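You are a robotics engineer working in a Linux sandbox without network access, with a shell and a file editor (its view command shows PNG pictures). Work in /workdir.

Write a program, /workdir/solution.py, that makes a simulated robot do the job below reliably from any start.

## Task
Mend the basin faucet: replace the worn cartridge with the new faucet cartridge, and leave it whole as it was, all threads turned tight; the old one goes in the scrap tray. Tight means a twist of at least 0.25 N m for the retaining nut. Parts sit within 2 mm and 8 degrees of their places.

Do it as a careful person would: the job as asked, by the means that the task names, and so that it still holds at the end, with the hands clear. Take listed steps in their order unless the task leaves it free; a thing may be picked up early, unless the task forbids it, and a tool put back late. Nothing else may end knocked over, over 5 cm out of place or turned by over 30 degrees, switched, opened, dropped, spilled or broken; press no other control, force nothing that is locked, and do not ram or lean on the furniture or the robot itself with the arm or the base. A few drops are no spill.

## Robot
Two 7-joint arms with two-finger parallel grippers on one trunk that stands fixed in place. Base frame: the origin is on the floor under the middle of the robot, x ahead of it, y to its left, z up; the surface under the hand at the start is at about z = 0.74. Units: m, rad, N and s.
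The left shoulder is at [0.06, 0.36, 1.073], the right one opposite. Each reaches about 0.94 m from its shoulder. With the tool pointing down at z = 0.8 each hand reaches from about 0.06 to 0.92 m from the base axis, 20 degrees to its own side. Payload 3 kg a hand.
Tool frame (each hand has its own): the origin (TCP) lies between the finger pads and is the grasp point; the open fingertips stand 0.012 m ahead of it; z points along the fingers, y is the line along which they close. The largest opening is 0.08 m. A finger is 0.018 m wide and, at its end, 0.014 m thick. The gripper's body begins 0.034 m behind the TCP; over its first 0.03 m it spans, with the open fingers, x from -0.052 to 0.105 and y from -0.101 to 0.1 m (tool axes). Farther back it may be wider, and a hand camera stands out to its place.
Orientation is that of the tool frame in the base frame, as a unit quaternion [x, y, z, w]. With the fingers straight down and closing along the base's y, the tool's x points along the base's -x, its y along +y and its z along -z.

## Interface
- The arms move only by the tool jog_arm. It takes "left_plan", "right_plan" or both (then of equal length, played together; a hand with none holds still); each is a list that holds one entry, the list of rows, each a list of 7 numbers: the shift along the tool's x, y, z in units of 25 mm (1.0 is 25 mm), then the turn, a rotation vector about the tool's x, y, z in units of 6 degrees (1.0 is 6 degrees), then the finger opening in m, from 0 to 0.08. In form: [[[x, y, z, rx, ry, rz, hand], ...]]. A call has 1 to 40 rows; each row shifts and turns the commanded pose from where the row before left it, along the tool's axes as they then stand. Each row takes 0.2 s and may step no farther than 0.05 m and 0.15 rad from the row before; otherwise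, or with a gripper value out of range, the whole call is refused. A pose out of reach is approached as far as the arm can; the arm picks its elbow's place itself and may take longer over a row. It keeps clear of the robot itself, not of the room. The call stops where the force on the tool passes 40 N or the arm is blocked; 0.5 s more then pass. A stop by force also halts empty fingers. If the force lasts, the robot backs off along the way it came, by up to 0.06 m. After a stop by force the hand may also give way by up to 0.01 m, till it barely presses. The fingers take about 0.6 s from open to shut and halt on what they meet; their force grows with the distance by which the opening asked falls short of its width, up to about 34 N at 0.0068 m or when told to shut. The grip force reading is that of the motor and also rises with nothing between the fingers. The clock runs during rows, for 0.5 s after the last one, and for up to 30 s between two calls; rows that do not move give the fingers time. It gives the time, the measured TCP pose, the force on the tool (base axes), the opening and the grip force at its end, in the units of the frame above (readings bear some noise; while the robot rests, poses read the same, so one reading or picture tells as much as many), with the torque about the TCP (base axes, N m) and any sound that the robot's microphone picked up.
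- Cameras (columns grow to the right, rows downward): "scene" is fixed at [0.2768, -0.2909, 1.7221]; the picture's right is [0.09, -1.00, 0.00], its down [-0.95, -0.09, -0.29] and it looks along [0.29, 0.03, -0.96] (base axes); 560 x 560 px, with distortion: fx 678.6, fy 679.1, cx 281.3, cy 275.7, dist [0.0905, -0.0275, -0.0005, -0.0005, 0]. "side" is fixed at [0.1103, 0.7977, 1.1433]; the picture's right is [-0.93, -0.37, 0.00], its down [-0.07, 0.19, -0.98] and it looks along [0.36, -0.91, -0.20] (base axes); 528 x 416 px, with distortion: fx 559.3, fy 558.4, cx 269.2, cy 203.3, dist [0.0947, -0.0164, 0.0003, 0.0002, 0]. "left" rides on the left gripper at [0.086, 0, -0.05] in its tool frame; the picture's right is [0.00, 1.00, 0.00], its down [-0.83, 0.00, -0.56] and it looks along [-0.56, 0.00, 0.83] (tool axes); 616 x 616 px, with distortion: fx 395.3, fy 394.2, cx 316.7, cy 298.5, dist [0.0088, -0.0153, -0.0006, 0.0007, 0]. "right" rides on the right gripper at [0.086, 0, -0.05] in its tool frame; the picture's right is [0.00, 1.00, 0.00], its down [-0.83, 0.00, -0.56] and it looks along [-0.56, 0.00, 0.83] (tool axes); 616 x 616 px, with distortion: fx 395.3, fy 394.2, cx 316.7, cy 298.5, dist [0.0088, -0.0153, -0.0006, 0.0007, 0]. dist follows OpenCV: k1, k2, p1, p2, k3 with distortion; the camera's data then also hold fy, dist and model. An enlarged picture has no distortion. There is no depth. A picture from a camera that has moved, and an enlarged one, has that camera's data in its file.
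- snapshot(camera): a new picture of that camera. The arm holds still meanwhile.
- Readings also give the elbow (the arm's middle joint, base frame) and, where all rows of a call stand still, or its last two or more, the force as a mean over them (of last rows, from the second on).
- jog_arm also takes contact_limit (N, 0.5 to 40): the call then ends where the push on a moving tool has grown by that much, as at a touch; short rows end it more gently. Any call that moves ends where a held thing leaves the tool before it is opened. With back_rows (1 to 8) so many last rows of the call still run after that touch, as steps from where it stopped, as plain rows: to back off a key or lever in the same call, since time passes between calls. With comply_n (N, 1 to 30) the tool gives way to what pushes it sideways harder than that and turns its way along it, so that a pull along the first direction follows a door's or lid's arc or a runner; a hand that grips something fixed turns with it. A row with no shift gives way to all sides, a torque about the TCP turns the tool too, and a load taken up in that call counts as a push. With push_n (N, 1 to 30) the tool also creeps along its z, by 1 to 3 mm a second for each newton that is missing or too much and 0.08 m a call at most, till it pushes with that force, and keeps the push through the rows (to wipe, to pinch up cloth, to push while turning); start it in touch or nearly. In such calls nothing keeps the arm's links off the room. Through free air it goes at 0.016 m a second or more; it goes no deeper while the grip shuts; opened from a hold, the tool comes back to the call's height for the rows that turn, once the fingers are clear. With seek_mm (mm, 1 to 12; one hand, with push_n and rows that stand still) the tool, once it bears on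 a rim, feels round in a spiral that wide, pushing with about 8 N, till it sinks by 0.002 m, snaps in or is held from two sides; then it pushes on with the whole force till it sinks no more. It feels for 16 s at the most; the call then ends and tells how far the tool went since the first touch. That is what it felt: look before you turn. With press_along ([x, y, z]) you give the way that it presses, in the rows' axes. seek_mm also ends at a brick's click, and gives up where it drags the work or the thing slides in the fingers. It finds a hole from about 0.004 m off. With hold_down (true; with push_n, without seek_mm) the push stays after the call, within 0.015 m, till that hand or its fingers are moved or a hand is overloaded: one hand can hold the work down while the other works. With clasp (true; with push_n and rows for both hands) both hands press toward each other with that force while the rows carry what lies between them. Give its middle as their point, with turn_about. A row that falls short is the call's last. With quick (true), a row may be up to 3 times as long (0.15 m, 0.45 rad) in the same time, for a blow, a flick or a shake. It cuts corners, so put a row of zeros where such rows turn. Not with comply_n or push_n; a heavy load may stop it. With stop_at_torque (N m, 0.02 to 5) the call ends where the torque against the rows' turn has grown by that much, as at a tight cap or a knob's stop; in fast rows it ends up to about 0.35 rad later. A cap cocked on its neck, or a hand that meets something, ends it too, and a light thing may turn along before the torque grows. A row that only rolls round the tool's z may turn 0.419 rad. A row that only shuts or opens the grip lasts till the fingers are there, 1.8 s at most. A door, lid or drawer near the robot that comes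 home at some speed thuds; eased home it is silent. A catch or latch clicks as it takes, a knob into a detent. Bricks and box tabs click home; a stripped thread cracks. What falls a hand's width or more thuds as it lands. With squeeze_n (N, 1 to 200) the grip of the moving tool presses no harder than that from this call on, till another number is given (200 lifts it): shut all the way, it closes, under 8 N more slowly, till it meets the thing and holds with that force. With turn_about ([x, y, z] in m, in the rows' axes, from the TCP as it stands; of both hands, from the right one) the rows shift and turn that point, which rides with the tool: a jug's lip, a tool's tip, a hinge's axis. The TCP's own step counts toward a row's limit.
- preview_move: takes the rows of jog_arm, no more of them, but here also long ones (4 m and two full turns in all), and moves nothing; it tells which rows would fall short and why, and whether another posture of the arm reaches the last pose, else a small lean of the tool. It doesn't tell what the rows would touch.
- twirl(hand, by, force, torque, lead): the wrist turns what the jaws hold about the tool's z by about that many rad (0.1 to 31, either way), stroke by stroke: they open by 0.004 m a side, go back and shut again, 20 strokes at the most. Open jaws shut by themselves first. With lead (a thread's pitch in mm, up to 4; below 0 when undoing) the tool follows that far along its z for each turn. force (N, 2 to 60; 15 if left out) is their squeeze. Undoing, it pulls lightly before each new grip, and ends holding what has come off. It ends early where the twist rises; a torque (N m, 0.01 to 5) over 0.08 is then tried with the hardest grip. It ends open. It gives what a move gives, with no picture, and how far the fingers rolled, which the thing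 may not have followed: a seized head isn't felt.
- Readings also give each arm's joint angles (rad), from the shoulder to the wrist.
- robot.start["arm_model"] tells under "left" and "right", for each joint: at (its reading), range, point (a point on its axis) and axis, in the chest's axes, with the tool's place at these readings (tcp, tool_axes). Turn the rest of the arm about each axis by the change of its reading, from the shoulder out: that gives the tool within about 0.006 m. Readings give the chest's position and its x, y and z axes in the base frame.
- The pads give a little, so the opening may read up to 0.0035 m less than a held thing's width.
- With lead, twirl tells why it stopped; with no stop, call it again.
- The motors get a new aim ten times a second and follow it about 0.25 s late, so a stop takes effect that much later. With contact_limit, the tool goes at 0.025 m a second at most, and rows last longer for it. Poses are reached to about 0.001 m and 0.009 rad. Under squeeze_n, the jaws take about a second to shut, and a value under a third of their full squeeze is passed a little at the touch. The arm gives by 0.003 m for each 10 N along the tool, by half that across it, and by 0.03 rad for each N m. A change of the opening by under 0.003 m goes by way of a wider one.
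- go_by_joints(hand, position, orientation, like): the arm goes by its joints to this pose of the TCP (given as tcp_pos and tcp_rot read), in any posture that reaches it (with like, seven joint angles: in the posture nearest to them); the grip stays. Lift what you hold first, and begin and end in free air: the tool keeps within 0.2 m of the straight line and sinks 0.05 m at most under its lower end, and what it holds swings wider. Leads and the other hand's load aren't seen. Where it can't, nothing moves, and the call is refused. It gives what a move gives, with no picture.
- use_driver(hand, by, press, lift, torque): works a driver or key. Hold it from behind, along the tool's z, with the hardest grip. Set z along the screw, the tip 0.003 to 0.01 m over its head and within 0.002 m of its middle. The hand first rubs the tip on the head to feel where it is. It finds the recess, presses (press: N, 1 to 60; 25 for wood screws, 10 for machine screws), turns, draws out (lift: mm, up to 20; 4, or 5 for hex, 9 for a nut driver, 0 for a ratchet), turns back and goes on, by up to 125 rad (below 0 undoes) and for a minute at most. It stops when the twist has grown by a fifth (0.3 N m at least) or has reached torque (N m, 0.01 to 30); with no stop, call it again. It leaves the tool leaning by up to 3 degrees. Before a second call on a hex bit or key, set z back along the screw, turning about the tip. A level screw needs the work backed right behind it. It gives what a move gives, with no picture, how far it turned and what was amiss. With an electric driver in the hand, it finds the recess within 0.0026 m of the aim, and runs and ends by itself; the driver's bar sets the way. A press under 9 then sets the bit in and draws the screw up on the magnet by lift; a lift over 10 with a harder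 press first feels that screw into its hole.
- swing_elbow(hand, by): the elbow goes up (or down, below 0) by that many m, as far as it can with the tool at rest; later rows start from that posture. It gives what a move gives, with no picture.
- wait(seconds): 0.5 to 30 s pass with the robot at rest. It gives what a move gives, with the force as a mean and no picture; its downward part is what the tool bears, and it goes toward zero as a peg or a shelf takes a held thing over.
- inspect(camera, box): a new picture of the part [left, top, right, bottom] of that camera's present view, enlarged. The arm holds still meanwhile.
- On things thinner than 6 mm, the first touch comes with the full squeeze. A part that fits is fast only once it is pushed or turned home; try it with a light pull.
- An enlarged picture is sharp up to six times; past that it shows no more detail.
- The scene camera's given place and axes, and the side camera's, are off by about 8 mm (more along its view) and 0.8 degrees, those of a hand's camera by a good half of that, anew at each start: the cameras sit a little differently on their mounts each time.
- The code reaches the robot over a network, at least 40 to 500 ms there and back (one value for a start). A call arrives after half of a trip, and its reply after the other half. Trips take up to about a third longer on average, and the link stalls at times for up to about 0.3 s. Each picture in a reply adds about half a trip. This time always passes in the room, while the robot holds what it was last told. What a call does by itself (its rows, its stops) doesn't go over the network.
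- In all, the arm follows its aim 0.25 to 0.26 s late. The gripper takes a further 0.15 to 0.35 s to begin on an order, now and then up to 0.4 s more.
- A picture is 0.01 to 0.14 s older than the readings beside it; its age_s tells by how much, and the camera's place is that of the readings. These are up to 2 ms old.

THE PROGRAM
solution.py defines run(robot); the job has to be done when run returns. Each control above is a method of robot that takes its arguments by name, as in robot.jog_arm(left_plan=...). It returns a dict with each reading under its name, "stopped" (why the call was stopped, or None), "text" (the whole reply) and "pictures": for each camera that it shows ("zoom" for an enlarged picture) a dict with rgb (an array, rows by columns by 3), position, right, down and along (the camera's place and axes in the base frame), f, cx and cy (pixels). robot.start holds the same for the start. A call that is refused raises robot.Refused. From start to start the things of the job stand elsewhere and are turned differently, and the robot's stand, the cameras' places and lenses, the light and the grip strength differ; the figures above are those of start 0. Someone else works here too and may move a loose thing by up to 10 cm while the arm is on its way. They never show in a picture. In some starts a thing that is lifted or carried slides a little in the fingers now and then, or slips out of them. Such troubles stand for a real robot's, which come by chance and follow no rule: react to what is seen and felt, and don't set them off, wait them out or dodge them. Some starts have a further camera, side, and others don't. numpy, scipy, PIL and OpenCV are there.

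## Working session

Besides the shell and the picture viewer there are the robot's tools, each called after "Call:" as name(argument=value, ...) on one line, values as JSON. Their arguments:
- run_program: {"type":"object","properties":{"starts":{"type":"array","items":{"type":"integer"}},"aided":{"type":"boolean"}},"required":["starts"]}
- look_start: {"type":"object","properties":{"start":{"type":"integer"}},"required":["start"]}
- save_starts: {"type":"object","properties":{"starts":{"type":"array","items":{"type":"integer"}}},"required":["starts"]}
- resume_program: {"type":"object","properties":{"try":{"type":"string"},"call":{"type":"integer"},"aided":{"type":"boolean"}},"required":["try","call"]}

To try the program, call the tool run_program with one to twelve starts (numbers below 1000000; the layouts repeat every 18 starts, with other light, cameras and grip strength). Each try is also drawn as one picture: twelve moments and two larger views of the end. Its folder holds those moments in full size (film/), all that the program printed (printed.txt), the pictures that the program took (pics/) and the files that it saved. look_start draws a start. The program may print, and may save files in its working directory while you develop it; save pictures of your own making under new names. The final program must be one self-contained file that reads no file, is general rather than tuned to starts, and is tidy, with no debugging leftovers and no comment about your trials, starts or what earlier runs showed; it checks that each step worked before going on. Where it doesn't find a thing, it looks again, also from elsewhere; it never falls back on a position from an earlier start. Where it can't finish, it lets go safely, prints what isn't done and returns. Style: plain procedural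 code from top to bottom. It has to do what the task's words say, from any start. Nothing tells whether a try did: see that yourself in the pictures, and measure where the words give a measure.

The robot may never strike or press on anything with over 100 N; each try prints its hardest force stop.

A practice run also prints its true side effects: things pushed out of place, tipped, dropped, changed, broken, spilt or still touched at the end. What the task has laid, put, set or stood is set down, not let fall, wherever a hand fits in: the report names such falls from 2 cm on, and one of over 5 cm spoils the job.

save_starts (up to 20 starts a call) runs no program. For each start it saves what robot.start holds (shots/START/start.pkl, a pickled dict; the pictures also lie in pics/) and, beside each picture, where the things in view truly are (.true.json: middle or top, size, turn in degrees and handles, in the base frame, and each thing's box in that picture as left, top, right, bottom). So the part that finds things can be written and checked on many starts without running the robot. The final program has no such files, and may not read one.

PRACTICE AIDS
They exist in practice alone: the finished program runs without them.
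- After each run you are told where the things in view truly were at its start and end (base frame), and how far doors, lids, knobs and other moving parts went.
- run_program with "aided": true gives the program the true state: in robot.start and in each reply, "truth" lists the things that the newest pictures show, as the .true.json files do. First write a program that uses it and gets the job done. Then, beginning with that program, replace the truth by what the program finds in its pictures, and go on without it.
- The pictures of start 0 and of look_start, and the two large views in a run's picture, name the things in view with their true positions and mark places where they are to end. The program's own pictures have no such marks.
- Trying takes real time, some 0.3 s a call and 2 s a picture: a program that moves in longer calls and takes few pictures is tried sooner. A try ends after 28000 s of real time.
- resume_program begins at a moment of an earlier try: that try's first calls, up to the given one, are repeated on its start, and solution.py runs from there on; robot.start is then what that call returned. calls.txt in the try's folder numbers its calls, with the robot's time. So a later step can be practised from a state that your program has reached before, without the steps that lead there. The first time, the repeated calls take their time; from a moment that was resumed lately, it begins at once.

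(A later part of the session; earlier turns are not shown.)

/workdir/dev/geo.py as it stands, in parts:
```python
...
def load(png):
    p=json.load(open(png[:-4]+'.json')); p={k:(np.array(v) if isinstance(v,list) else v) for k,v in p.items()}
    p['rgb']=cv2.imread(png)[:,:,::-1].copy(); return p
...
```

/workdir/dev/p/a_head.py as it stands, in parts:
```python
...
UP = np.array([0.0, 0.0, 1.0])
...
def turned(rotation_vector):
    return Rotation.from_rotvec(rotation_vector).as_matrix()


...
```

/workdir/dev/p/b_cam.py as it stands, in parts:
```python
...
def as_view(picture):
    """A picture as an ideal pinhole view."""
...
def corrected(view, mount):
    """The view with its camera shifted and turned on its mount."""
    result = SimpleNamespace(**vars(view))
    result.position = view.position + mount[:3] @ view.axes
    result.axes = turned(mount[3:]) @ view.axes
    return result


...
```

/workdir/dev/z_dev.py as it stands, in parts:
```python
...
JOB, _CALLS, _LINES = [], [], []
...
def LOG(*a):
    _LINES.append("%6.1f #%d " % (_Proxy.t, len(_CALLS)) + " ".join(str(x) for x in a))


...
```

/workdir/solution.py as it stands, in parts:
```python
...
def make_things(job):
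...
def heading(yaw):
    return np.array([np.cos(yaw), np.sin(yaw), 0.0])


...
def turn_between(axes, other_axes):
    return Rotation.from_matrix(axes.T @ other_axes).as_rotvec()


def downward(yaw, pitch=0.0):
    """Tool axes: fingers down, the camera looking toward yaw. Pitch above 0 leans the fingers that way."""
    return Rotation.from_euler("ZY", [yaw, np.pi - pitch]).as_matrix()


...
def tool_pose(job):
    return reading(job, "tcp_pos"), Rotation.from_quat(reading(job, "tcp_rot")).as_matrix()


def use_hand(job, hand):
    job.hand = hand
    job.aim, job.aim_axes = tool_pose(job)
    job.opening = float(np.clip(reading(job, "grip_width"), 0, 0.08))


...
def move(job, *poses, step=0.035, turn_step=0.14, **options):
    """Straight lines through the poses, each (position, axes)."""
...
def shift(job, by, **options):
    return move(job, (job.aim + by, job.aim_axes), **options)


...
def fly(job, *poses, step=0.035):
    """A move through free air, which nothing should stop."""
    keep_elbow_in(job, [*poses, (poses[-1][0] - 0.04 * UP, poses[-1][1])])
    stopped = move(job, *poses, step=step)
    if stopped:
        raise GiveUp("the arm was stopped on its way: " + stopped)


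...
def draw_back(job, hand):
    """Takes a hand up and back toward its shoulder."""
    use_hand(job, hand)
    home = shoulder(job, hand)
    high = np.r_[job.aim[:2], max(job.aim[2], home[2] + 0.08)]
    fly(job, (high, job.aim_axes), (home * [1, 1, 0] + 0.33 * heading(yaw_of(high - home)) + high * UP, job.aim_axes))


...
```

```bash
cd /workdir; cat dev/x_aided1.py dev/z_dev.py dev/base.py dev/calls.py dev/fake.py dev/mont.py
```

```text
def truth_pose(job, part):
    r = job.robot.snapshot(camera=job.hand)
    name = {"lever": "faucet lever", "nut": "retaining nut", "new cartridge": "faucet cartridge"}.get(part.name, part.name)
    for cam in (None, "scene"):
        if cam:
            r = job.robot.snapshot(camera=cam)
        for t in r["truth"]:
            if t["name"] == name and "centre" in t:
                axes = turned(UP * np.radians(t["yaw"] - 90))
                off = {"faucet lever": [0.031, 0, 0.0157], "retaining nut": [0, 0, 0.012], "scrap tray": [0, 0, 0.0175]}.get(name, [0.0015, 0, 0.033])
                if name == "scrap tray":
                    axes = turned(UP * np.radians(t["yaw"]))
                return np.array(t["centre"]) - axes @ off, axes, t["tilt"]
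    raise GiveUp("no truth of " + name)


def locate(job, part):
    part.position, part.axes, tilt = truth_pose(job, part)
    if tilt > 5:
        raise GiveUp(part.name + " is tipped: %s" % tilt)


def say_hand(job, tag):
    p, a, tilt = truth_pose(job, job.held)
    position, axes = tool_pose(job)
    now = axes.T @ (p - position), axes.T @ a
    if np.linalg.norm(now[0] - job.in_hand[0]) > 0.0018 or tilt > 1: LOG("HAND", tag, job.held.name, "off", ((now[0] - job.in_hand[0]) * 1000).round(1), "yaw %.1f" % np.degrees(turn_between(job.in_hand[1], now[1])[2]), "tilt", tilt)
    return now, tilt


def fetch(job, part):
    for _ in range(4):
        locate(job, part)
        options = []
        heights = height_map(job, 0.004, without=[part])
        for k in ((0, 1, -1) if part is job.new else (0,)):
            for yaw in (wrist_yaws(job) if part is job.nut else [front_yaw(part) + k * np.pi / 2]):
                room = clearance(job, heights, hand_points(part.opening), part.position + UP * part.hold, downward(yaw))
                ok = within_wrist(job, yaw) and within_wrist(job, job.yaw + k * np.pi / 2)
                options.append((ok * 10 + 100 * min(room, 0.003) - 0.01 * abs(wrap(yaw - job.neutral)) - 0.01 * abs(k), yaw, k, room, ok))
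        _, yaw, k, room, ok = max(options)
        LOG("grasp", part.name, round(np.degrees(yaw)), k, room, ok)
        if not ok:
            raise GiveUp("no grasp")
        job.opening = part.opening
        travel(job, part.position + UP * (part.hold + 0.065), downward(yaw))
        before = part.position
        locate(job, part)
        if np.linalg.norm(before - part.position) > 0.004:
            LOG("MOVED", part.name, before, part.position)
            continue
        if grip_upright(job, part, yaw):
            say_hand(job, "gripped")
            return k
        LOG("MISSED", part.name)
    raise GiveUp("not gripped")


def hover(job, part, yaw):
    axes = downward(yaw)
    goal = job.faucet.position + UP * (part.seat + part.hold + 0.01)
    shift(job, 0.015 * UP, step=0.005)
    travel(job, goal, axes)
    now, tilt = say_hand(job, "hover")
    job.in_hand = now
    if part is not job.nut:
        axes = job.faucet.axes @ now[1].T
    goal = job.faucet.position - axes @ now[0]
    settle(job, np.r_[goal[:2], job.aim[2]], axes)
    return goal[2] + part.seat


def roll(job, angle, step, **options):
    return move(job, (job.aim, turned(UP * angle) @ job.aim_axes), turn_step=step, **options)


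def park(job, part):
    _, x, y, yaw = lever_place(job) if part is job.lever else parking_places(job, part)[0]
    position = np.array([x, y, job.table])
    LOG("park", part.name, ((position - job.faucet.position) @ job.faucet.axes).round(3), round(np.degrees(yaw)))
    goal = position - downward(yaw) @ job.in_hand[0]
    travel(job, goal + 0.012 * UP, downward(yaw))
    say_hand(job, "parking")
    set_down(job, position, yaw)


def steps(job):
    find_faucet(job)
    views = measure_faucet(job)
    LOG("top", job.top.round(4), np.degrees(job.yaw).round(2), job.mount.round(4))
    views += survey(job)
    learn_table_colour(job, views[-2:])
    map_table(job, views)
    locate(job, job.tray); locate(job, job.new)
    assert grip_upright(job, job.lever, job.yaw)
    say_hand(job, "on faucet")
    shift(job, 0.02 * UP, step=0.004)
    park(job, job.lever)

    half = np.radians(50)
    travel(job, job.nut.position + UP * 0.07, downward(job.yaw - half))
    keep_elbow_in(job, [(job.nut.position, downward(job.yaw + s * half)) for s in (-1, 1)])
    assert grip_upright(job, job.nut, job.yaw - half)
    for stroke in range(20):
        jog(job, [[0] * 7] * (stroke > 0) + [[0, 0, 0, 0, 0, -100 / 6 / 6, 0]] * 6)
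        if stroke >= 9:
            job.opening = 0
            job.nut.position = job.faucet.position + UP * (NUT_SEAT + 0.0004 * (stroke + 1))
            assert close_on(job, job.nut, 0.054)
            if not shift(job, 0.008 * UP, step=0.002, contact_limit=6):
                break
        job.held = None
        job.opening = 0.066
        jog(job, [[0] * 6 + [0.066]] + rows_between(job.aim, job.aim_axes, job.faucet.position + UP * (NUT_SEAT + 0.018 + 0.0004 * (stroke + 1)), downward(job.yaw - half), 0.066, 0.01, 0.3))
    LOG("strokes", stroke + 1)
    shift(job, UP * 0.045, step=0.006)
    say_hand(job, "off")
    park(job, job.nut)

    assert grip_upright(job, job.old, job.yaw)
    shift(job, 0.032 * UP, step=0.005)
    say_hand(job, "off")
    locate(job, job.tray)
    position = job.tray.position + 0.004 * UP
    travel(job, position + UP * 0.1, downward(job.yaw))
    say_hand(job, "tray")
    before = job.tray.position
    locate(job, job.tray)
    LOG("tray moved", (job.tray.position - before).round(3))
    set_down(job, job.tray.position + 0.004 * UP, job.yaw)

    k = fetch(job, job.new)
    z = hover(job, job.new, job.yaw + k * np.pi / 2)
    LOG("cart", lower_to(job, z - 0.004, 6), round(tool_pose(job)[0][2] - z, 4))
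    release(job, 0.03); shift(job, 0.03 * UP, step=0.015); seat(job, job.new)

    fetch(job, job.nut)
    z = hover(job, job.nut, job.yaw + half)
    LOG("nut", lower_to(job, z - 0.004, 4), round(tool_pose(job)[0][2] - z, 4))
    stops = 0
    for stroke in range(16):
        start = yaw_of(-job.aim_axes[:, 0])
        stopped = jog(job, [[0] * 7] * (stroke > 0) + [[0, 0, 0, 0, 0, 100 / 6 / 13, 0]] * 13, stop_at_torque=0.5, **({"push_n": 5} if stroke < 1 else {}))
        if stopped or stroke < 1:
            LOG("stroke", stroke, round(np.degrees(start - yaw_of(-tool_pose(job)[1][:, 0]))), reading(job, "torque"), reading(job, "grip_force"), tool_pose(job)[0][2], (stopped or "")[:50])
        job.held = None
        job.opening = 0.066
        stops += bool(stopped)
        jog(job, [[0] * 6 + [0.066]] + rows_between(job.aim, job.aim_axes, job.faucet.position + UP * (NUT_SEAT + 0.018 + max(0, 0.004 - 0.0004 * (stroke + 1))), downward(job.yaw + half), 0.066, 0.01, 0.3))
        if stops == 2:
            break
    shift(job, 0.05 * UP, step=0.015); seat(job, job.nut)

    fetch(job, job.lever)
    z = hover(job, job.lever, job.yaw)
    LOG("lever", lower_to(job, z - 0.004, 4), round(tool_pose(job)[0][2] - z, 4))
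    release(job, 0.066); shift(job, 0.08 * UP, step=0.015)
    look(job)


def run(robot):
    job = SimpleNamespace(robot=robot, last=robot.start, mount=np.zeros(6), table=0.74, held=None)
    make_things(job)
    JOB.append(job)
    try:
        steps(job)
    except (GiveUp, Slipped, AssertionError) as why:
        import traceback
        LOG("ENDED", repr(why), job.held and job.held.name, tool_pose(job)[0], job.last["stopped"], [(f.name, f.lineno) for f in traceback.extract_tb(why.__traceback__)])
        job.held = None
        job.opening = 0.08
        look(job)
        job.opening = 0.08
        shift(job, UP * (job.table + 0.25 - job.aim[2]))
        survey(job)


import pickle as _pickle, re as _re
JOB, _CALLS, _LINES = [], [], []
np.set_printoptions(linewidth=200, suppress=True)


def LOG(*a):
    _LINES.append("%6.1f #%d " % (_Proxy.t, len(_CALLS)) + " ".join(str(x) for x in a))


class _Proxy:
    t = 0

    def __init__(self, robot):
        self._r, self.start, self.Refused = robot, robot.start, robot.Refused

    def __getattr__(self, name):
        def call(**kw):
            r = getattr(self._r, name)(**kw)
            rec = dict(r)
            if rec.get("pictures"):
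                rec["pictures"] = {c: {**p, "rgb": cv2.imencode(".png", p["rgb"])[1]} for c, p in r["pictures"].items()}
            job = JOB[0] if JOB else None
            state = None
            if job is not None and rec.get("pictures"):
                state = dict(held=job.held and job.held.name, in_hand=getattr(job, "in_hand", None), hand=getattr(job, "hand", None),
                             last={k: v for k, v in job.last.items() if k != "pictures"},
                             things={t.name: (t.position, t.axes) for t in (job.faucet, job.tray, *job.parts)})
            _CALLS.append((name, kw, rec, state))
            _Proxy.t = r.get("time_s", _Proxy.t)
            if name == "go_by_joints":
                LOG("JOINTS", np.array(job.last[job.hand + "_elbow"]).round(3), np.array(r[job.hand + "_elbow"]).round(3))
            if "right_elbow" in r and r["right_elbow"][1] < -0.405:
                LOG("ELBOW", r["right_elbow"])
            odd = [l for l in r["text"].split("\n") if _re.search("heard|sound|click|thud|crack|short", l, _re.I)]
            if odd:
                LOG("TEXT", odd)
            return r
        return call


_run = run


def run(robot):
    try:
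        _run(_Proxy(robot))
    except Exception:
        import traceback
        LOG(traceback.format_exc())
        print("CRASH")
    LOG("END")
    open("log.txt", "w").write("\n".join(_LINES) + "\n")
    _pickle.dump((_CALLS, {k: v for k, v in vars(JOB[0]).items() if k not in ("robot", "last")}), open("calls.pkl", "wb"))
import sys,pickle,glob,json; sys.path.insert(0,'/workdir/dev')
import geo
for f_ in sorted(glob.glob('/workdir/dev/p/[a-y]_*.py')): exec(compile(open(f_).read(),f_,'exec'))
np.set_printoptions(linewidth=200,suppress=True)
def V(png,mount=None):
    v=as_view(geo.load(png)); return v if mount is None else corrected(v,mount)
def circ(c,r,n=90,R=np.eye(3)):
    a=np.linspace(0,2*np.pi,n); return c+(np.c_[np.cos(a),np.sin(a),0*a]*r)@R.T
def draw(im,v,P,col=(0,255,255),k=1):
    cv2.polylines(im,[np.round((project(v,P)*k+(k-1)/2)*16).astype(np.int32)],False,col,1,cv2.LINE_AA,4)
import pickle,sys,numpy as np
from scipy.spatial.transform import Rotation
np.set_printoptions(linewidth=220,suppress=True)
C,J=pickle.load(open(sys.argv[1]+'/calls.pkl','rb')); h=J['hand']
a,b=(int(sys.argv[2]),int(sys.argv[3])) if len(sys.argv)>2 else (0,len(C))
for i,(n,kw,r,st) in enumerate(C):
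    if not a<=i+1<=b: continue
    if h+'_tcp_pos' not in r: print(i+1,n,kw.get('camera')); continue
    R=Rotation.from_quat(r[h+'_tcp_rot']).as_matrix()
    o={k:v for k,v in kw.items() if 'plan' not in k}; nrows=len(kw.get(h+'_plan',[[]])[0])
    print(i+1,'%.1f'%r['time_s'],nrows,np.array(r[h+'_tcp_pos']),'y%.1f'%np.degrees(np.arctan2(-R[1,0],-R[0,0])),'t%.0f'%np.degrees(np.arccos(min(1,-R[2,2]))),'F',np.array(r[h+'_ft_force']),'T',np.array(r[h+'_torque']),'w',r[h+'_grip_width'],'E',np.array(r[h+'_elbow']).round(2),*([np.array(r[h+'_joint angles']).round(2)] if len(sys.argv)>4 else []),o or '',(r['stopped'] or '')[:70])
def fake_job(s):
    T=geo.things(s); T.setdefault('scrap tray',dict(centre=[.61,-.23,.757],yaw=-85)); job=SimpleNamespace(table=0.74,held=None); make_things(job)
    A=np.array(T['retaining nut']['centre']); job.yaw=np.radians(T['retaining nut']['yaw']+90)
    job.faucet.position=np.r_[A[:2],0.74]; job.faucet.axes=turned(UP*(job.yaw+np.pi)); job.corner=A[:2]-CELL*MAP_SIZE/2
    for p in (job.lever,job.nut,job.old): seat(job,p)
    t=T['scrap tray']; job.tray.position=np.r_[t['centre'][:2],.74]; job.tray.axes=turned(UP*np.radians(t['yaw']))
    t=T['faucet cartridge']; job.new.position=np.r_[t['centre'][:2],.74]; job.new.axes=turned(UP*np.radians(t['yaw']-90))
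    sol=[]
    for n,h in (('leaflet',.1),('tile holder',.1),('oak number board',.08)):
        if n in T:
            t=T[n]; a,b=np.array(t['size'][:2])/2; sol+=placed([block((-a,a),(-b,b),(0,h))],np.r_[t['centre'][:2],.74],turned(UP*np.radians(t['yaw'])))
    sol+=placed([block((-.065,-.03),(.12,.21),(0,.04))],job.faucet.position,job.faucet.axes)
    job.heights=footprint(job,sol)
    g=job.corner+CELL*np.stack(np.meshgrid(np.arange(MAP_SIZE),np.arange(MAP_SIZE)),-1)
    job.edge_distance=np.maximum((g-A[:2])@heading(job.yaw)[:2]+.222,0)
    job.hand='left' if A[1]>0 else 'right'; sh=np.array([.06,.36*np.sign(A[1]),0]); job.neutral=yaw_of(A-sh)
    job.outward=heading(job.neutral+np.pi/2*np.sign(A[1]))
    job.heights[(job.edge_distance==0)&((g-sh[:2])@job.outward[:2]>0.15)]=0.15
    return job
def map_pic(job,extra=()):
    H=height_map(job,0); im=cv2.applyColorMap(np.clip(H/0.15*255,0,255).astype(np.uint8),cv2.COLORMAP_JET); im[job.edge_distance==0]=0
    im=cv2.resize(im,None,fx=2,fy=2,interpolation=0)
    for P in extra: cv2.polylines(im,[cv2.convexHull(np.int32(cells(job,P)*2))],True,(255,255,255),1)
    return im[180:460,130:350] if job.hand=='right' else im[160:440,130:350]
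import sys,cv2,numpy as np,os
out=sys.argv[1]; cols=int(sys.argv[2]); sz=int(sys.argv[3]); fs=sys.argv[4:]
ims=[]
for f in fs:
    im=cv2.imread(f); h,w=im.shape[:2]; s=sz/max(h,w)
    im=cv2.resize(im,(int(w*s),int(h*s)),interpolation=cv2.INTER_AREA if s<1 else cv2.INTER_CUBIC)
    c=np.zeros((sz,sz,3),np.uint8); c[:im.shape[0],:im.shape[1]]=im
    cv2.putText(c,'/'.join(f.split('/')[-3::2])[:40],(4,14),0,0.45,(0,255,255),1); ims.append(c)
while len(ims)%cols: ims.append(np.zeros((sz,sz,3),np.uint8))
cv2.imwrite(out,np.vstack([np.hstack(ims[i:i+cols]) for i in range(0,len(ims),cols)]))
```

```bash
cd /workdir; ls runs; for s in 0 5 12; do echo == $s; cat runs/017_start$s/log.txt | cut -c1-220; done; cat dev/geo.py
```

```text
002_start0
003_start0
004_start0
005_start0
006_start0
007_start0
008_start0
009_start1
009_start12
009_start17
009_start5
009_start6
009_start7
010_start2
011_start2
012_start2
012_start6
012_start7
013_start2
013_start6
014_start2
015_start2
016_start2
017_start0
017_start1
017_start10
017_start11
017_start12
017_start13
017_start3
017_start4
017_start5
017_start7
017_start8
017_start9
== 0
   2.3 #2 JOINTS [0.244 0.252 1.322] [0.258 0.27  1.316]
  34.4 #19 top [ 0.64   -0.3199  0.8887] -0.03 [-0.0059 -0.0013 -0.0057 -0.0037  0.0052  0.0063]
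  60.9 #34 TEXT ['heard: pop']
  60.9 #34 park lever [0.056 0.104 0.   ] 75
  66.7 #35 JOINTS [ 0.241 -0.37   1.342] [ 0.241 -0.326  1.344]
 161.6 #72 strokes 11
 164.2 #74 park nut [0.136 0.088 0.   ] 45
 167.1 #75 JOINTS [ 0.242 -0.364  1.344] [ 0.238 -0.351  1.345]
 202.9 #93 tray moved [0. 0. 0.]
 211.3 #98 grasp new cartridge -62 0 0.013001798740421178 True
 235.0 #110 cart True 0.0001
 238.2 #113 grasp nut 45 0 0.006001797607932957 True
 270.9 #128 nut True 0.005
 274.3 #129 stroke 0 100 [-0.03 -0.01 -0.04] 34.1 0.8483 
 345.4 #149 stroke 10 98 [ 0.16 -0.3  -0.26] 34.4 0.8451 stopped in row 14 (right hand): the torque grew by
 349.9 #151 stroke 11 1 [ 0.1   0.11 -0.57] 33.4 0.8455 stopped in row 3 (right hand): the torque grew by 
 353.7 #154 grasp lever 75 0 0.0023017976079329205 True
 355.6 #155 JOINTS [ 0.243 -0.364  1.342] [ 0.241 -0.346  1.342]
 383.9 #169 lever True 0.0016
 387.9 #172 END
== 5
   2.5 #2 JOINTS [0.176 0.283 1.372] [0.185 0.294 1.37 ]
   7.7 #4 JOINTS [-0.124 -0.396  1.339] [-0.122 -0.378  1.343]
  36.2 #20 top [ 0.5898 -0.3203  0.8886] 0.01 [ 0.0009 -0.0013 -0.0034  0.0013 -0.0026 -0.002 ]
  63.0 #35 TEXT ['heard: pop']
  63.0 #35 park lever [0.056 0.104 0.   ] 76
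  68.7 #36 JOINTS [ 0.209 -0.348  1.366] [ 0.207 -0.335  1.365]
 164.0 #74 strokes 11
 166.5 #76 park nut [ 0.12  -0.088  0.   ] -54
 206.2 #96 tray moved [0. 0. 0.]
 215.1 #101 grasp new cartridge -43 0 0.05110083055537351 True
 247.0 #119 cart True 0.0236
 250.2 #122 grasp nut -64 0 0.006100830555373582 True
 286.4 #138 nut True 0.0044
 289.8 #139 stroke 0 100 [0.02 0.19 0.02] 31.9 0.8503 
 294.1 #141 stroke 1 0 [-0.03 -0.01 -0.02] 0.7 0.8454 stopped in row 1 (right hand): the force on the to
 368.9 #163 stroke 12 12 [ 0.51  0.28 -0.3 ] 32.7 0.8436 stopped in row 4 (right hand): the torque grew by 
 372.7 #166 grasp lever 75 0 0.0024008305553735454 True
 374.9 #167 JOINTS [ 0.211 -0.364  1.364] [ 0.21  -0.345  1.364]
 393.7 #178 ENDED Slipped() lever [ 0.5405 -0.408   0.7982] stopped in row 9 (right hand): the held thing left the tool; the commanded pose is now the measured one [('run', 861), ('steps', 850), ('hover', 758), ('travel'
 403.9 #184 END
== 12
   1.9 #2 JOINTS [0.205 0.272 1.35 ] [0.22  0.287 1.351]
  29.4 #19 top [ 0.54   -0.3199  0.8885] -0.41 [ 0.0022  0.0003  0.0012 -0.0069  0.0044  0.003 ]
  49.6 #32 TEXT ['heard: pop']
  49.6 #32 park lever [0.055 0.104 0.   ] 75
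  55.3 #33 JOINTS [ 0.172 -0.355  1.38 ] [ 0.172 -0.342  1.38 ]
 145.8 #75 strokes 12
 148.0 #77 park nut [0.135 0.089 0.   ] 45
 180.3 #94 HAND tray worn cartridge off [0.2 0.3 4.9] yaw 0.4 tilt 0
 180.3 #95 tray moved [0. 0. 0.]
 186.8 #100 grasp new cartridge -19 0 0.016199635949316393 True
 211.4 #117 cart True 0.0004
 214.2 #120 grasp nut 35 0 0.006199636187735003 True
 241.5 #135 nut True 0.0104
 243.5 #136 stroke 0 43 [-0.33 -0.12 -0.04] 33.0 0.8503 stopped in row 7 (right hand): the force on the to
 313.4 #158 stroke 11 98 [-0.32  0.13 -0.63] 32.6 0.8437 stopped in row 14 (right hand): the torque grew by
 317.4 #161 grasp lever 75 0 0.002499636187734966 True
 321.9 #164 JOINTS [ 0.203 -0.386  1.366] [ 0.202 -0.374  1.367]
 344.7 #178 TEXT ['heard: snap']
 344.7 #178 lever True 0.0006
 348.1 #181 END
import numpy as np, cv2, pickle, json
def K_of(p): return np.array([[p['f'],0,p['cx']],[0,p.get('fy',p['f']),p['cy']],[0,0,1.]])
def Rc(p): return np.array([p['right'],p['down'],p['along']],float)
def proj(p,P):
    d=(np.atleast_2d(P)-p['position'])@Rc(p).T
    uv,_=cv2.projectPoints(d,np.zeros(3),np.zeros(3),K_of(p),np.array(p.get('dist',np.zeros(5)),float))
    return uv[:,0]
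def ray(p,uv):
    n=cv2.undistortPoints(np.array(uv,float).reshape(-1,1,2),K_of(p),np.array(p.get('dist',np.zeros(5)),float))[:,0]
    return np.c_[n,np.ones(len(n))]@Rc(p)
def onz(p,uv,z):
    r=ray(p,uv); return p['position']+r*((z-p['position'][2])/r[:,2])[:,None]
def load(png):
    p=json.load(open(png[:-4]+'.json')); p={k:(np.array(v) if isinstance(v,list) else v) for k,v in p.items()}
    p['rgb']=cv2.imread(png)[:,:,::-1].copy(); return p
def start(s): return pickle.load(open(f'/workdir/shots/{s}/start.pkl','rb'))
def things(s):
    import glob
    th={}
    for f in glob.glob(f'/workdir/shots/{s}/pics/*.true.json'):
        for t in json.load(open(f))['things']:
            if 'centre' in t: th[t['name']]=t
    return th
```

```bash
cd /workdir; python3 dev/calls.py runs/017_start12 128 142; echo; python3 dev/calls.py runs/017_start5 112 143; echo; python3 dev/calls.py runs/017_start0 | grep -i "force on"
```

```text
128 226.4 4 [ 0.4031 -0.4096  0.7727] y35.0 t0 F [-0.2  0.9 -1.4] T [-0.01 -0.01 -0.01] w 0.0532 E [ 0.22 -0.38  1.36]  
129 234.6 38 [ 0.5388 -0.3198  0.8882] y49.7 t0 F [-0.1  0.6 -1.3] T [-0.02  0.    0.  ] w 0.0532 E [ 0.18 -0.35  1.38]  
130 snapshot right
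131 235.6 1 [ 0.5389 -0.3196  0.8889] y49.7 t0 F [-0.5  0.2 -1.8] T [-0.02 -0.03  0.  ] w 0.0532 E [ 0.18 -0.36  1.38]  
132 236.3 1 [ 0.5395 -0.3185  0.8917] y49.7 t0 F [ 1.1  0.5 -2.9] T [-0.01 -0.07  0.  ] w 0.0532 E [ 0.18 -0.36  1.38]  
133 237.3 1 [ 0.539  -0.3196  0.8901] y49.5 t0 F [ 0.9 -0.5 -1.6] T [-0.01  0.03  0.01] w 0.0532 E [ 0.18 -0.36  1.38]  
134 238.0 1 [ 0.5409 -0.32    0.8899] y49.5 t0 F [-0.2  1.3 -1.9] T [-0.01  0.01 -0.01] w 0.0532 E [ 0.17 -0.35  1.37]  
135 241.5 17 [ 0.5417 -0.321   0.8554] y49.5 t0 F [-0.6  0.3 -1.6] T [0.   0.03 0.  ] w 0.0532 E [ 0.21 -0.36  1.36] {'contact_limit': 4} stopped in row 14 (right hand): the force on the tool changed by as mu
136 243.5 13 [ 0.5411 -0.3197  0.8503] y6.5 t0 F [-0.3  1.8 -3.6] T [-0.33 -0.12 -0.04] w 0.0532 E [ 0.21 -0.35  1.36] {'stop_at_torque': 0.5, 'push_n': 5} stopped in row 7 (right hand): the force on the tool passed its limit 
137 245.1 4 [ 0.5393 -0.3198  0.8496] y49.9 t0 F [-0.5  0.3 -0.4] T [-0.01  0.02 -0.01] w 0.0662 E [ 0.21 -0.36  1.36]  
138 248.9 14 [ 0.5397 -0.3198  0.8493] y-50.7 t0 F [3.7 0.9 0.1] T [-0.3   0.14 -0.02] w 0.0539 E [ 0.21 -0.34  1.36] {'stop_at_torque': 0.5} 
139 251.2 7 [ 0.54   -0.3204  0.8494] y50.1 t1 F [-0.5  0.5  0.9] T [ 0.    0.   -0.02] w 0.066 E [ 0.21 -0.36  1.36]  
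140 255.2 14 [ 0.5397 -0.3197  0.8485] y-50.5 t0 F [-0.2  3.3  1.2] T [-0.01  0.04  0.02] w 0.0518 E [ 0.21 -0.34  1.36] {'stop_at_torque': 0.5} 
141 257.9 7 [ 0.5402 -0.3194  0.8487] y50.3 t0 F [0.2 0.6 0.5] T [-0.04  0.01 -0.03] w 0.066 E [ 0.21 -0.36  1.36]  
142 261.7 14 [ 0.5405 -0.3203  0.848 ] y-50.2 t0 F [ 0.5  0.3 -0.5] T [-0.01  0.02  0.01] w 0.0541 E [ 0.21 -0.34  1.36] {'stop_at_torque': 0.5} 

112 232.7 4 [ 0.4271 -0.0983  0.8176] y-43.4 t0 F [ 0.2  0.5 -0.5] T [0. 0. 0.] w 0.0083 E [ 0.19 -0.27  1.36]  
113 240.0 32 [ 0.5911 -0.322   0.9095] y0.1 t0 F [ 0.6 -0.3 -0.9] T [-0.01  0.    0.01] w 0.0083 E [ 0.2  -0.35  1.37]  
114 snapshot right
115 241.8 1 [ 0.5917 -0.321   0.9106] y0.1 t0 F [ 0.  -0.7 -0.8] T [ 0.   -0.02  0.02] w 0.0083 E [ 0.2  -0.35  1.37]  
116 242.9 1 [ 0.5926 -0.3204  0.9088] y0.1 t0 F [ 0.7 -0.1 -0.5] T [0.03 0.   0.  ] w 0.0083 E [ 0.2  -0.35  1.37]  
117 244.0 1 [ 0.5908 -0.3211  0.9083] y0.1 t0 F [0.2 0.2 0.4] T [-0.04  0.01 -0.03] w 0.0083 E [ 0.2  -0.35  1.37]  
118 245.1 1 [ 0.591  -0.3202  0.9078] y0.1 t0 F [0.4 0.  0. ] T [ 0.02  0.05 -0.01] w 0.0083 E [ 0.2  -0.35  1.37]  
119 247.0 13 [ 0.5897 -0.319   0.897 ] y0.2 t0 F [ 0.7  0.4 -0.4] T [-0.04  0.    0.  ] w 0.0083 E [ 0.21 -0.35  1.36] {'contact_limit': 6} stopped in row 5 (right hand): the force on the tool changed by as muc
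120 248.3 1 [ 0.5896 -0.3189  0.897 ] y0.1 t0 F [-0.1  0.2  0.2] T [-0.03 -0.01  0.02] w 0.0306 E [ 0.21 -0.35  1.36]  
121 250.2 5 [ 0.5909 -0.3193  0.9272] y0.1 t0 F [ 0.6 -0.1 -0.3] T [0.   0.01 0.01] w 0.0306 E [ 0.19 -0.35  1.37]  
122 snapshot right
123 255.7 17 [ 0.4725 -0.2331  0.8225] y-64.2 t0 F [-0.2  0.1 -0.4] T [-0.02 -0.02 -0.01] w 0.0759 E [ 0.2  -0.32  1.37]  
124 snapshot right
125 258.4 6 [ 0.4716 -0.2342  0.7867] y-64.2 t0 F [ 1.1  0.3 -0.1] T [-0.01  0.03  0.01] w 0.0759 E [ 0.23 -0.31  1.35]  
126 259.5 1 [ 0.4716 -0.2341  0.7869] y-64.2 t0 F [ 0.3 -0.3 -0.1] T [0.   0.01 0.01] w 0.0759 E [ 0.23 -0.31  1.35]  
127 260.5 1 [ 0.4702 -0.2333  0.7867] y-64.2 t0 F [-0.8 -0.2 -0.1] T [-0.01  0.02  0.01] w 0.0759 E [ 0.23 -0.31  1.35]  
128 262.8 7 [ 0.4694 -0.2341  0.759 ] y-64.2 t0 F [ 0.4 -0.9  0.6] T [ 0.01  0.   -0.04] w 0.0759 E [ 0.25 -0.31  1.33] {'contact_limit': 5} 
129 264.9 1 [ 0.4693 -0.2342  0.759 ] y-64.2 t0 F [0.4 0.4 0.3] T [-0.05  0.05  0.02] w 0.0526 E [ 0.25 -0.31  1.33]  
130 snapshot right
131 267.2 4 [ 0.4685 -0.2341  0.7734] y-64.3 t0 F [-0.3  0.8 -0.9] T [ 0.01 -0.02 -0.01] w 0.0526 E [ 0.24 -0.31  1.34]  
132 276.1 40 [ 0.5863 -0.3169  0.9055] y44.5 t0 F [-0.3  0.1 -2. ] T [-0.01  0.01 -0.01] w 0.052 E [ 0.2  -0.36  1.37]  
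133 278.4 7 [ 0.5909 -0.3224  0.8903] y49.8 t0 F [-0.9 -0.1 -2. ] T [0.   0.02 0.04] w 0.052 E [ 0.21 -0.36  1.36]  
134 snapshot right
135 280.2 1 [ 0.5917 -0.3214  0.891 ] y49.8 t0 F [ 0.5  0.  -1.4] T [-0.02  0.01  0.  ] w 0.052 E [ 0.22 -0.37  1.36]  
136 281.3 1 [ 0.5916 -0.3202  0.8902] y50.3 t0 F [-0.3 -0.2 -2. ] T [0.   0.01 0.  ] w 0.052 E [ 0.22 -0.37  1.36]  
137 282.4 1 [ 0.5904 -0.3199  0.8905] y49.7 t0 F [ 0.3  0.  -2.5] T [-0.03  0.01  0.02] w 0.052 E [ 0.22 -0.36  1.36]  
138 286.4 17 [ 0.5906 -0.3192  0.8506] y49.7 t0 F [ 1.4  0.4 -0.9] T [ 0.   -0.02  0.  ] w 0.052 E [ 0.24 -0.37  1.35] {'contact_limit': 4} stopped in row 16 (right hand): the force on the tool changed by as mu
139 289.8 13 [ 0.5905 -0.3205  0.8503] y-50.2 t0 F [ 5.1 -4.6  3. ] T [0.02 0.19 0.02] w 0.052 E [ 0.24 -0.33  1.35] {'stop_at_torque': 0.5, 'push_n': 5} 
140 292.7 7 [ 0.588  -0.3177  0.8453] y50.4 t0 F [-0.2  0.4 -0.4] T [-0.02 -0.02  0.01] w 0.066 E [ 0.24 -0.37  1.35]  
141 294.1 14 [ 0.5897 -0.32    0.8454] y50.1 t0 F [ 0.  -0.3 -0.2] T [-0.03 -0.01 -0.02] w 0.0677 E [ 0.24 -0.37  1.34] {'stop_at_torque': 0.5} stopped in row 1 (right hand): the force on the tool passed its limit 
142 295.8 2 [ 0.5897 -0.3201  0.8483] y50.1 t0 F [-0.3  0.6  0. ] T [ 0.   -0.03  0.  ] w 0.066 E [ 0.24 -0.37  1.34]  
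143 299.9 14 [ 0.5899 -0.3199  0.8479] y-50.4 t0 F [2.1 3.3 0.8] T [-0.02  0.01  0.02] w 0.0538 E [ 0.24 -0.34  1.35] {'stop_at_torque': 0.5} 

18 32.7 24 [ 0.6405 -0.3192  0.9007] y-0.3 t0 F [0.4 0.5 1.2] T [-0.04  0.03  0.  ] w 0.0036 E [ 0.24 -0.37  1.34] {'contact_limit': 3} stopped in row 11 (right hand): the force on the tool passed its limit
40 81.2 7 [ 0.5827 -0.4242  0.7531] y74.7 t0 F [-0.2 -0.9 -1.1] T [0.   0.04 0.01] w 0.0415 E [ 0.3  -0.38  1.3 ] {'contact_limit': 4.0} stopped in row 6 (right hand): the force on the tool changed by as muc
68 153.3 5 [ 0.6408 -0.3189  0.8482] y49.8 t0 F [1.5 3.3 1.5] T [ 0.   -0.03  0.03] w 0.0534 E [ 0.27 -0.37  1.32] {'contact_limit': 6} stopped in row 4 (right hand): the force on the tool changed by as muc
80 181.7 7 [ 0.5043 -0.408   0.7582] y44.8 t0 F [-0.2 -1.2 -1.9] T [-0.01  0.02 -0.01] w 0.0538 E [ 0.27 -0.38  1.33] {'contact_limit': 4.0} stopped in row 7 (right hand): the force on the tool changed by as muc
95 208.1 7 [ 0.5517 -0.1225  0.8071] y0.1 t0 F [-0.6 -0.4 -0.1] T [-0.02  0.   -0.02] w 0.0083 E [ 0.25 -0.27  1.32] {'contact_limit': 4.0} stopped in row 6 (right hand): the force on the tool changed by as muc
110 235.0 13 [ 0.6392 -0.3204  0.8729] y-0.2 t0 F [0.4 0.3 0.1] T [ 0.   -0.03  0.01] w 0.0084 E [ 0.25 -0.34  1.34] {'contact_limit': 6} stopped in row 13 (right hand): the force on the tool changed by as mu
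128 270.9 17 [ 0.64   -0.32    0.8487] y50.1 t0 F [ 1.1 -0.3 -2.8] T [-0.04  0.05 -0.01] w 0.0536 E [ 0.27 -0.35  1.33] {'contact_limit': 4} stopped in row 16 (right hand): the force on the tool changed by as mu
169 383.9 5 [ 0.64   -0.32    0.8801] y-0.2 t0 F [ 0.3  0.5 -0.4] T [ 0.01 -0.03  0.01] w 0.0413 E [ 0.25 -0.33  1.34] {'contact_limit': 4} stopped in row 4 (right hand): the force on the tool changed by as muc
```

```bash
cd /workdir; cat > dev/ds.py <<'E'
exec(open('/workdir/dev/base.py').read())
NAMES={"lever":"faucet lever","nut":"retaining nut","new cartridge":"faucet cartridge","worn cartridge":"worn cartridge","scrap tray":"scrap tray"}
def truth(r,name):
    for t in r.get('truth',[]):
        if t['name']==NAMES[name] and 'centre' in t:
            axes=turned(UP*np.radians(t['yaw']-(0 if name=='scrap tray' else 90)))
            off={"lever":[0.031,0,0.0157],"nut":[0,0,0.012],"scrap tray":[0,0,0.0175]}.get(name,[0.0015,0,0.033])
            return np.array(t['centre'])-axes@off,axes,t['tilt']
def load_run(run):
    C,J=pickle.load(open(run+'/calls.pkl','rb')); out=[]
    for i,(n,kw,r,st) in enumerate(C):
        for c,p in (r.get('pictures') or {}).items():
            if n in('snapshot','inspect'):
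                p=dict(p); p['rgb']=cv2.imdecode(p['rgb'],1); v=as_view(p)
                if kw.get('camera')==J['hand']: v=corrected(v,J['mount'])
                out.append(SimpleNamespace(i=i+1,cam=kw.get('camera'),kind=n,view=v,reply=r,state=st))
    return out,J
E
cat > /tmp/a.py <<'E'
exec(open('/workdir/dev/ds.py').read())
S,J=load_run('runs/017_start0')
ims=[]
for s in S:
    print(s.i,s.cam,s.kind,s.state['held'],s.view.position.round(3))
    if s.i>19 and s.cam==J['hand']:
        im=cv2.resize(s.view.rgb[:,:,::-1],(310,310),interpolation=cv2.INTER_AREA); cv2.putText(im,str(s.i),(4,16),0,.6,(0,255,255),2); ims.append(im)
while len(ims)%5: ims.append(ims[0]*0)
cv2.imwrite('/tmp/m.png',np.vstack([np.hstack(ims[i:i+5]) for i in range(0,len(ims),5)]))
E
python3 /tmp/a.py | wc -l
```

```text
32
```

View /tmp/m.png

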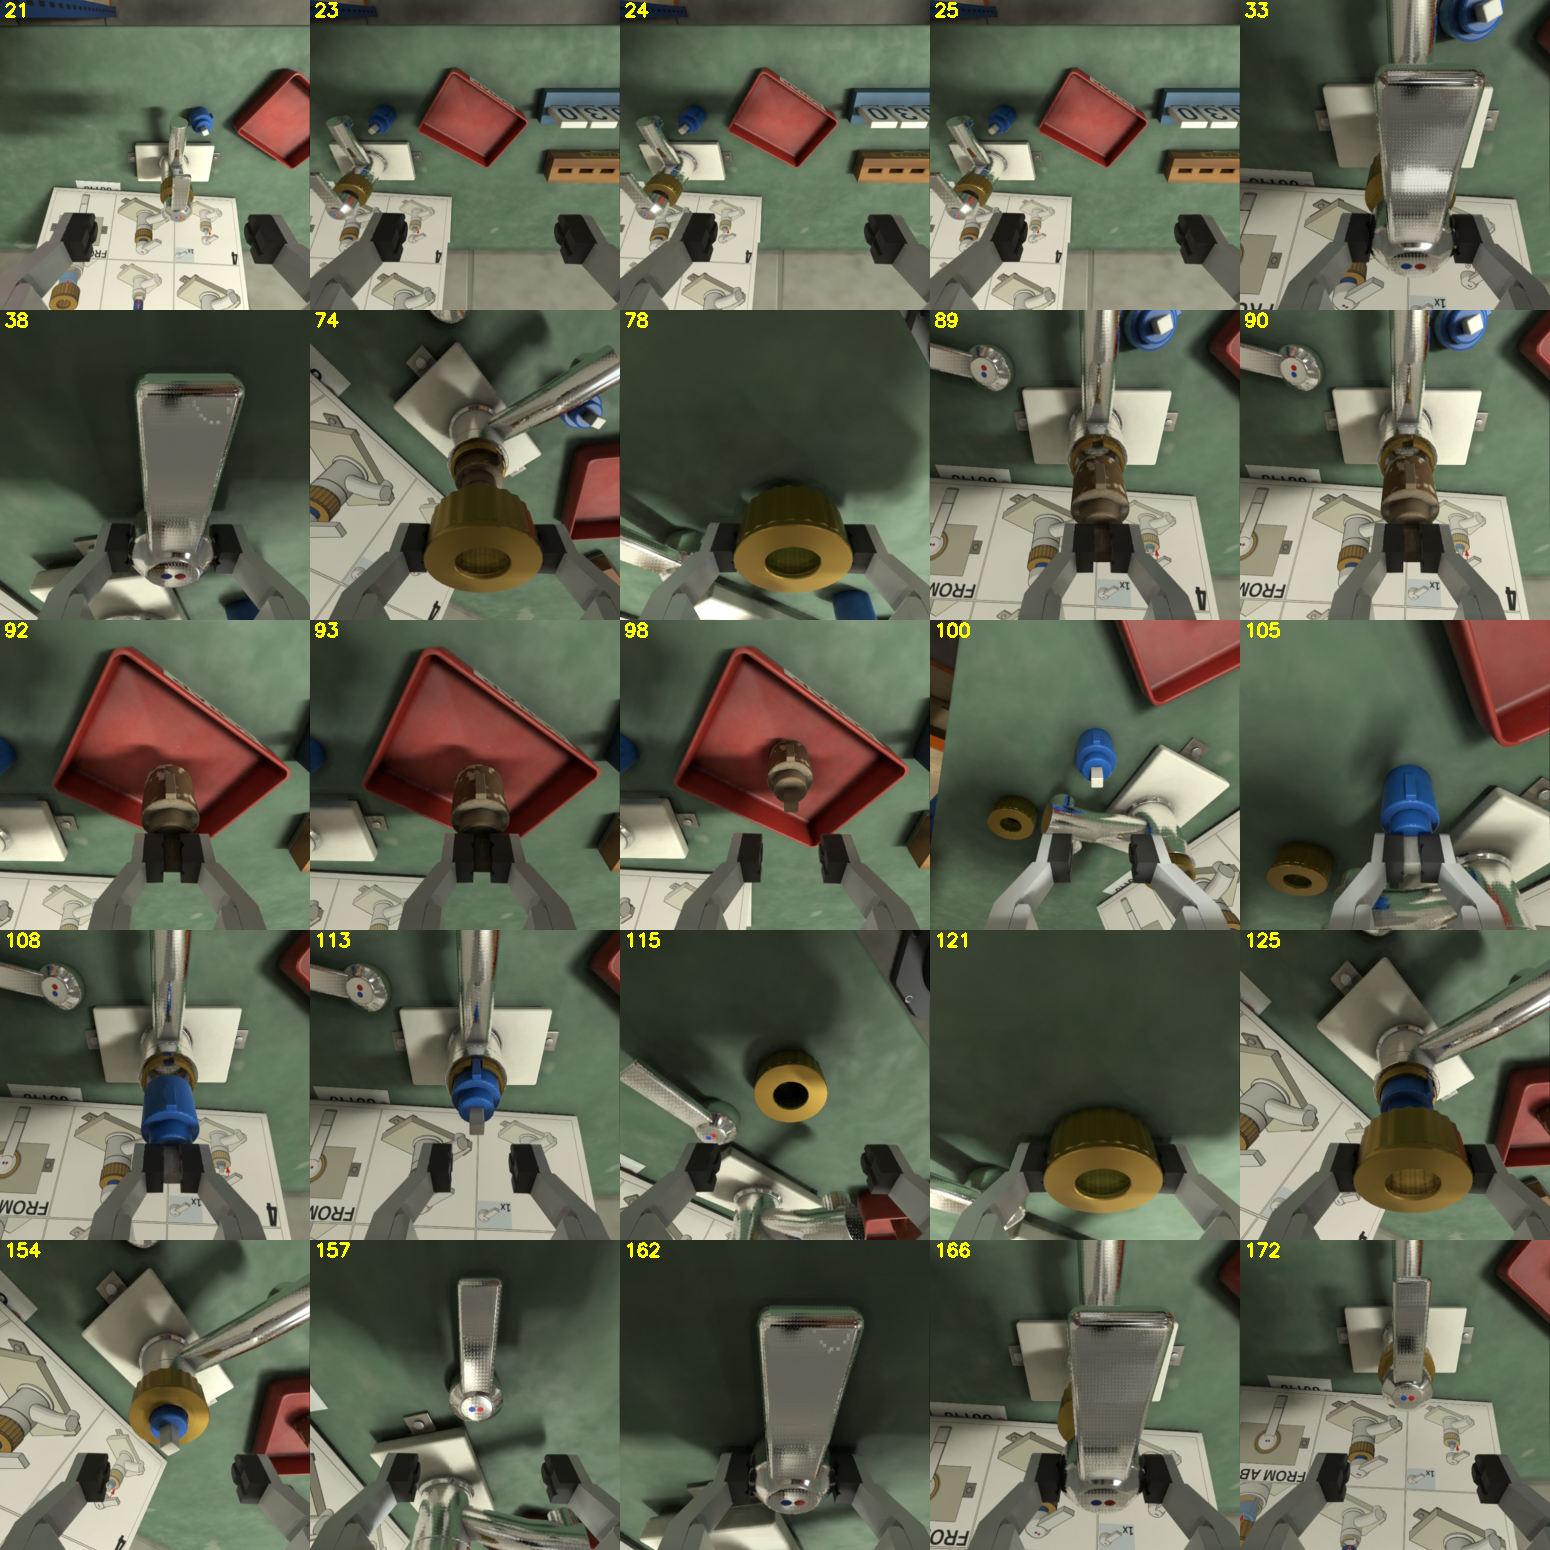

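```bash
cd /workdir; cp solution.py dev/sol_aided1.py; cat > dev/x_pos.py <<'E'

def err(job):
    p, a = tool_pose(job)
    return np.r_[(p - job.aim) * 1000, np.degrees(turn_between(job.aim_axes, a))]

def run(robot):
    job = SimpleNamespace(robot=robot, last=robot.start, mount=np.zeros(6), table=0.74, held=None)
    make_things(job); JOB.append(job)
    draw_back(job, "left")
    use_hand(job, "right"); job.neutral = 0
    rng = np.random.default_rng(0)
    res = {}
    for X in (0.54, 0.74):
      goal = np.array([X, -0.32, 0.97])
      for trial in range(6):
        yaw = rng.choice([0, 0.87])
        away = goal + np.r_[rng.uniform(-.1, .03), rng.uniform(-.05, .1), rng.uniform(-0.02, .03)]
        yaw0 = rng.uniform(-1, 1)
        for mode in ("plain", "dither", "fastdither"):
            fly(job, (away, downward(yaw0)))
            move(job, (goal, downward(yaw)), step=0.022)
            es = [err(job)]
            if mode != "plain":
                n = 12 if mode == "dither" else 8
                pts = [0.004 * (1 - i / n) * heading(i * np.pi / (2 if mode == "dither" else 1.5)) - UP * 0.006 * (i + 1) / (n + 1) for i in range(n + 1)]
                move(job, *[(goal + p, downward(yaw)) for p in pts], step=0.01)
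            else:
                shift(job, -0.006 * UP, step=0.003)
            es.append(err(job))
            for _ in range(2):
                shift(job, -0.01 * UP, step=0.003, contact_limit=5)
                es.append(err(job))
            res.setdefault((X, mode), []).append(es)
    for k, v in res.items():
        v = np.array(v)
        LOG(k)
        for j in range(4):
            LOG("  ", j, "mean", v[:, j].mean(0).round(2), "sd", v[:, j].std(0).round(2), "maxxy", np.hypot(v[:, j, 0], v[:, j, 1]).max().round(2))
E
cat dev/p/[a-y]_*.py dev/x_pos.py dev/z_dev.py > solution.py
```

```text
(no output)
```

Call:
run_program(starts=[0,5], aided=true)

```text
start 0: the program ran to its end; ended at 403 s after 182 calls; force stops 0; side effects: none; picture: runs/018_start0/film.png
truly, at the start (base frame, m): faucet cartridge middle [0.546, -0.277, 0.773], turned -152.0 degrees; retaining nut middle [0.64, -0.32, 0.839], turned -90.0 degrees; faucet lever middle [0.609, -0.32, 0.88], turned -90.0 degrees; worn cartridge middle [0.638, -0.32, 0.843], turned -90.0 degrees; scrap tray top [0.554, -0.123, 0.744], turned -123.0 degrees; number zero tile middle [0.525, 0.017, 0.789], turned -90.0 degrees; number three tile middle [0.525, 0.058, 0.789], turned -90.0 degrees; number nine tile middle [0.525, 0.099, 0.789], turned -90.0 degrees; number one tile middle [0.525, 0.14, 0.789], turned -90.0 degrees; oak number board middle [0.65, 0.14, 0.757], turned -90.0 degrees; scrap tray middle [0.554, -0.123, 0.757], turned -123.0 degrees; number six tile middle [0.525, 0.181, 0.789], turned -90.0 degrees; tile holder middle [0.525, 0.14, 0.754], turned -90.0 degrees; number zero tile middle [0.525, 0.222, 0.789], turned -90.0 degrees; measuring jug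 middle [0.22, -0.773, 1.02], turned 180.0 degrees; number eight tile middle [0.525, 0.263, 0.789], turned -90.0 degrees
truly, at the end (base frame, m): faucet cartridge middle [0.546, -0.277, 0.773], turned -152.0 degrees; retaining nut middle [0.64, -0.32, 0.839], turned -90.0 degrees; faucet lever middle [0.609, -0.32, 0.88], turned -90.0 degrees; worn cartridge middle [0.638, -0.32, 0.843], turned -90.0 degrees; scrap tray top [0.554, -0.123, 0.744], turned -123.0 degrees; leaflet middle [0.834, -0.388, 0.873], turned -95.0 degrees; scrap tray middle [0.554, -0.123, 0.757], turned -123.0 degrees; number six tile middle [0.525, 0.181, 0.789], turned -90.0 degrees; number zero tile middle [0.525, 0.222, 0.789], turned -90.0 degrees; number one tile middle [0.525, 0.14, 0.789], turned -90.0 degrees; number eight tile middle [0.525, 0.263, 0.789], turned -90.0 degrees; number nine tile middle [0.525, 0.099, 0.789], turned -90.0 degrees; number three tile middle [0.525, 0.058, 0.789], turned -90.0 degrees; number zero tile middle [0.525, 0.017, 0.789], turned -90.0 degrees; tile holder middle [0.525, 0.14, 0.754], turned -90.0 degrees

start 5: the program ran to its end; ended at 413 s after 183 calls; force stops 0; side effects: none; picture: runs/018_start5/film.png
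truly, at the start (base frame, m): faucet cartridge middle [0.426, -0.095, 0.773], turned -133.0 degrees; retaining nut middle [0.59, -0.32, 0.839], turned -90.0 degrees; faucet lever middle [0.559, -0.32, 0.88], turned -90.0 degrees; worn cartridge middle [0.588, -0.32, 0.843], turned -90.0 degrees; scrap tray top [0.58, -0.132, 0.744], turned 124.0 degrees; number zero tile middle [0.475, 0.017, 0.789], turned -90.0 degrees; number three tile middle [0.475, 0.058, 0.789], turned -90.0 degrees; number nine tile middle [0.475, 0.099, 0.789], turned -90.0 degrees; number one tile middle [0.475, 0.14, 0.789], turned -90.0 degrees; number six tile middle [0.475, 0.181, 0.789], turned -90.0 degrees; oak number board middle [0.6, 0.14, 0.757], turned -90.0 degrees; scrap tray middle [0.58, -0.132, 0.757], turned 124.0 degrees; tile holder middle [0.475, 0.14, 0.754], turned -90.0 degrees; number zero tile middle [0.475, 0.222, 0.789], turned -90.0 degrees; measuring jug middle [0.17, -0.773, 1.02], turned 180.0 degrees; leaflet middle [0.796, -0.243, 0.873], turned -88.0 degrees
truly, at the end (base frame, m): faucet cartridge middle [0.426, -0.095, 0.773], turned -133.0 degrees; retaining nut middle [0.59, -0.32, 0.839], turned -90.0 degrees; faucet lever middle [0.559, -0.32, 0.88], turned -90.0 degrees; worn cartridge middle [0.588, -0.32, 0.843], turned -90.0 degrees; scrap tray top [0.58, -0.132, 0.744], turned 124.0 degrees; leaflet middle [0.796, -0.243, 0.873], turned -88.0 degrees; scrap tray middle [0.58, -0.132, 0.757], turned 124.0 degrees; number six tile middle [0.475, 0.181, 0.789], turned -90.0 degrees; number one tile middle [0.475, 0.14, 0.789], turned -90.0 degrees; number zero tile middle [0.475, 0.222, 0.789], turned -90.0 degrees; number nine tile middle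 [0.475, 0.099, 0.789], turned -90.0 degrees; number eight tile middle [0.475, 0.263, 0.789], turned -90.0 degrees; number three tile middle [0.475, 0.058, 0.789], turned -90.0 degrees; number zero tile middle [0.475, 0.017, 0.789], turned -90.0 degrees; tile holder middle [0.475, 0.14, 0.754], turned -90.0 degrees
```

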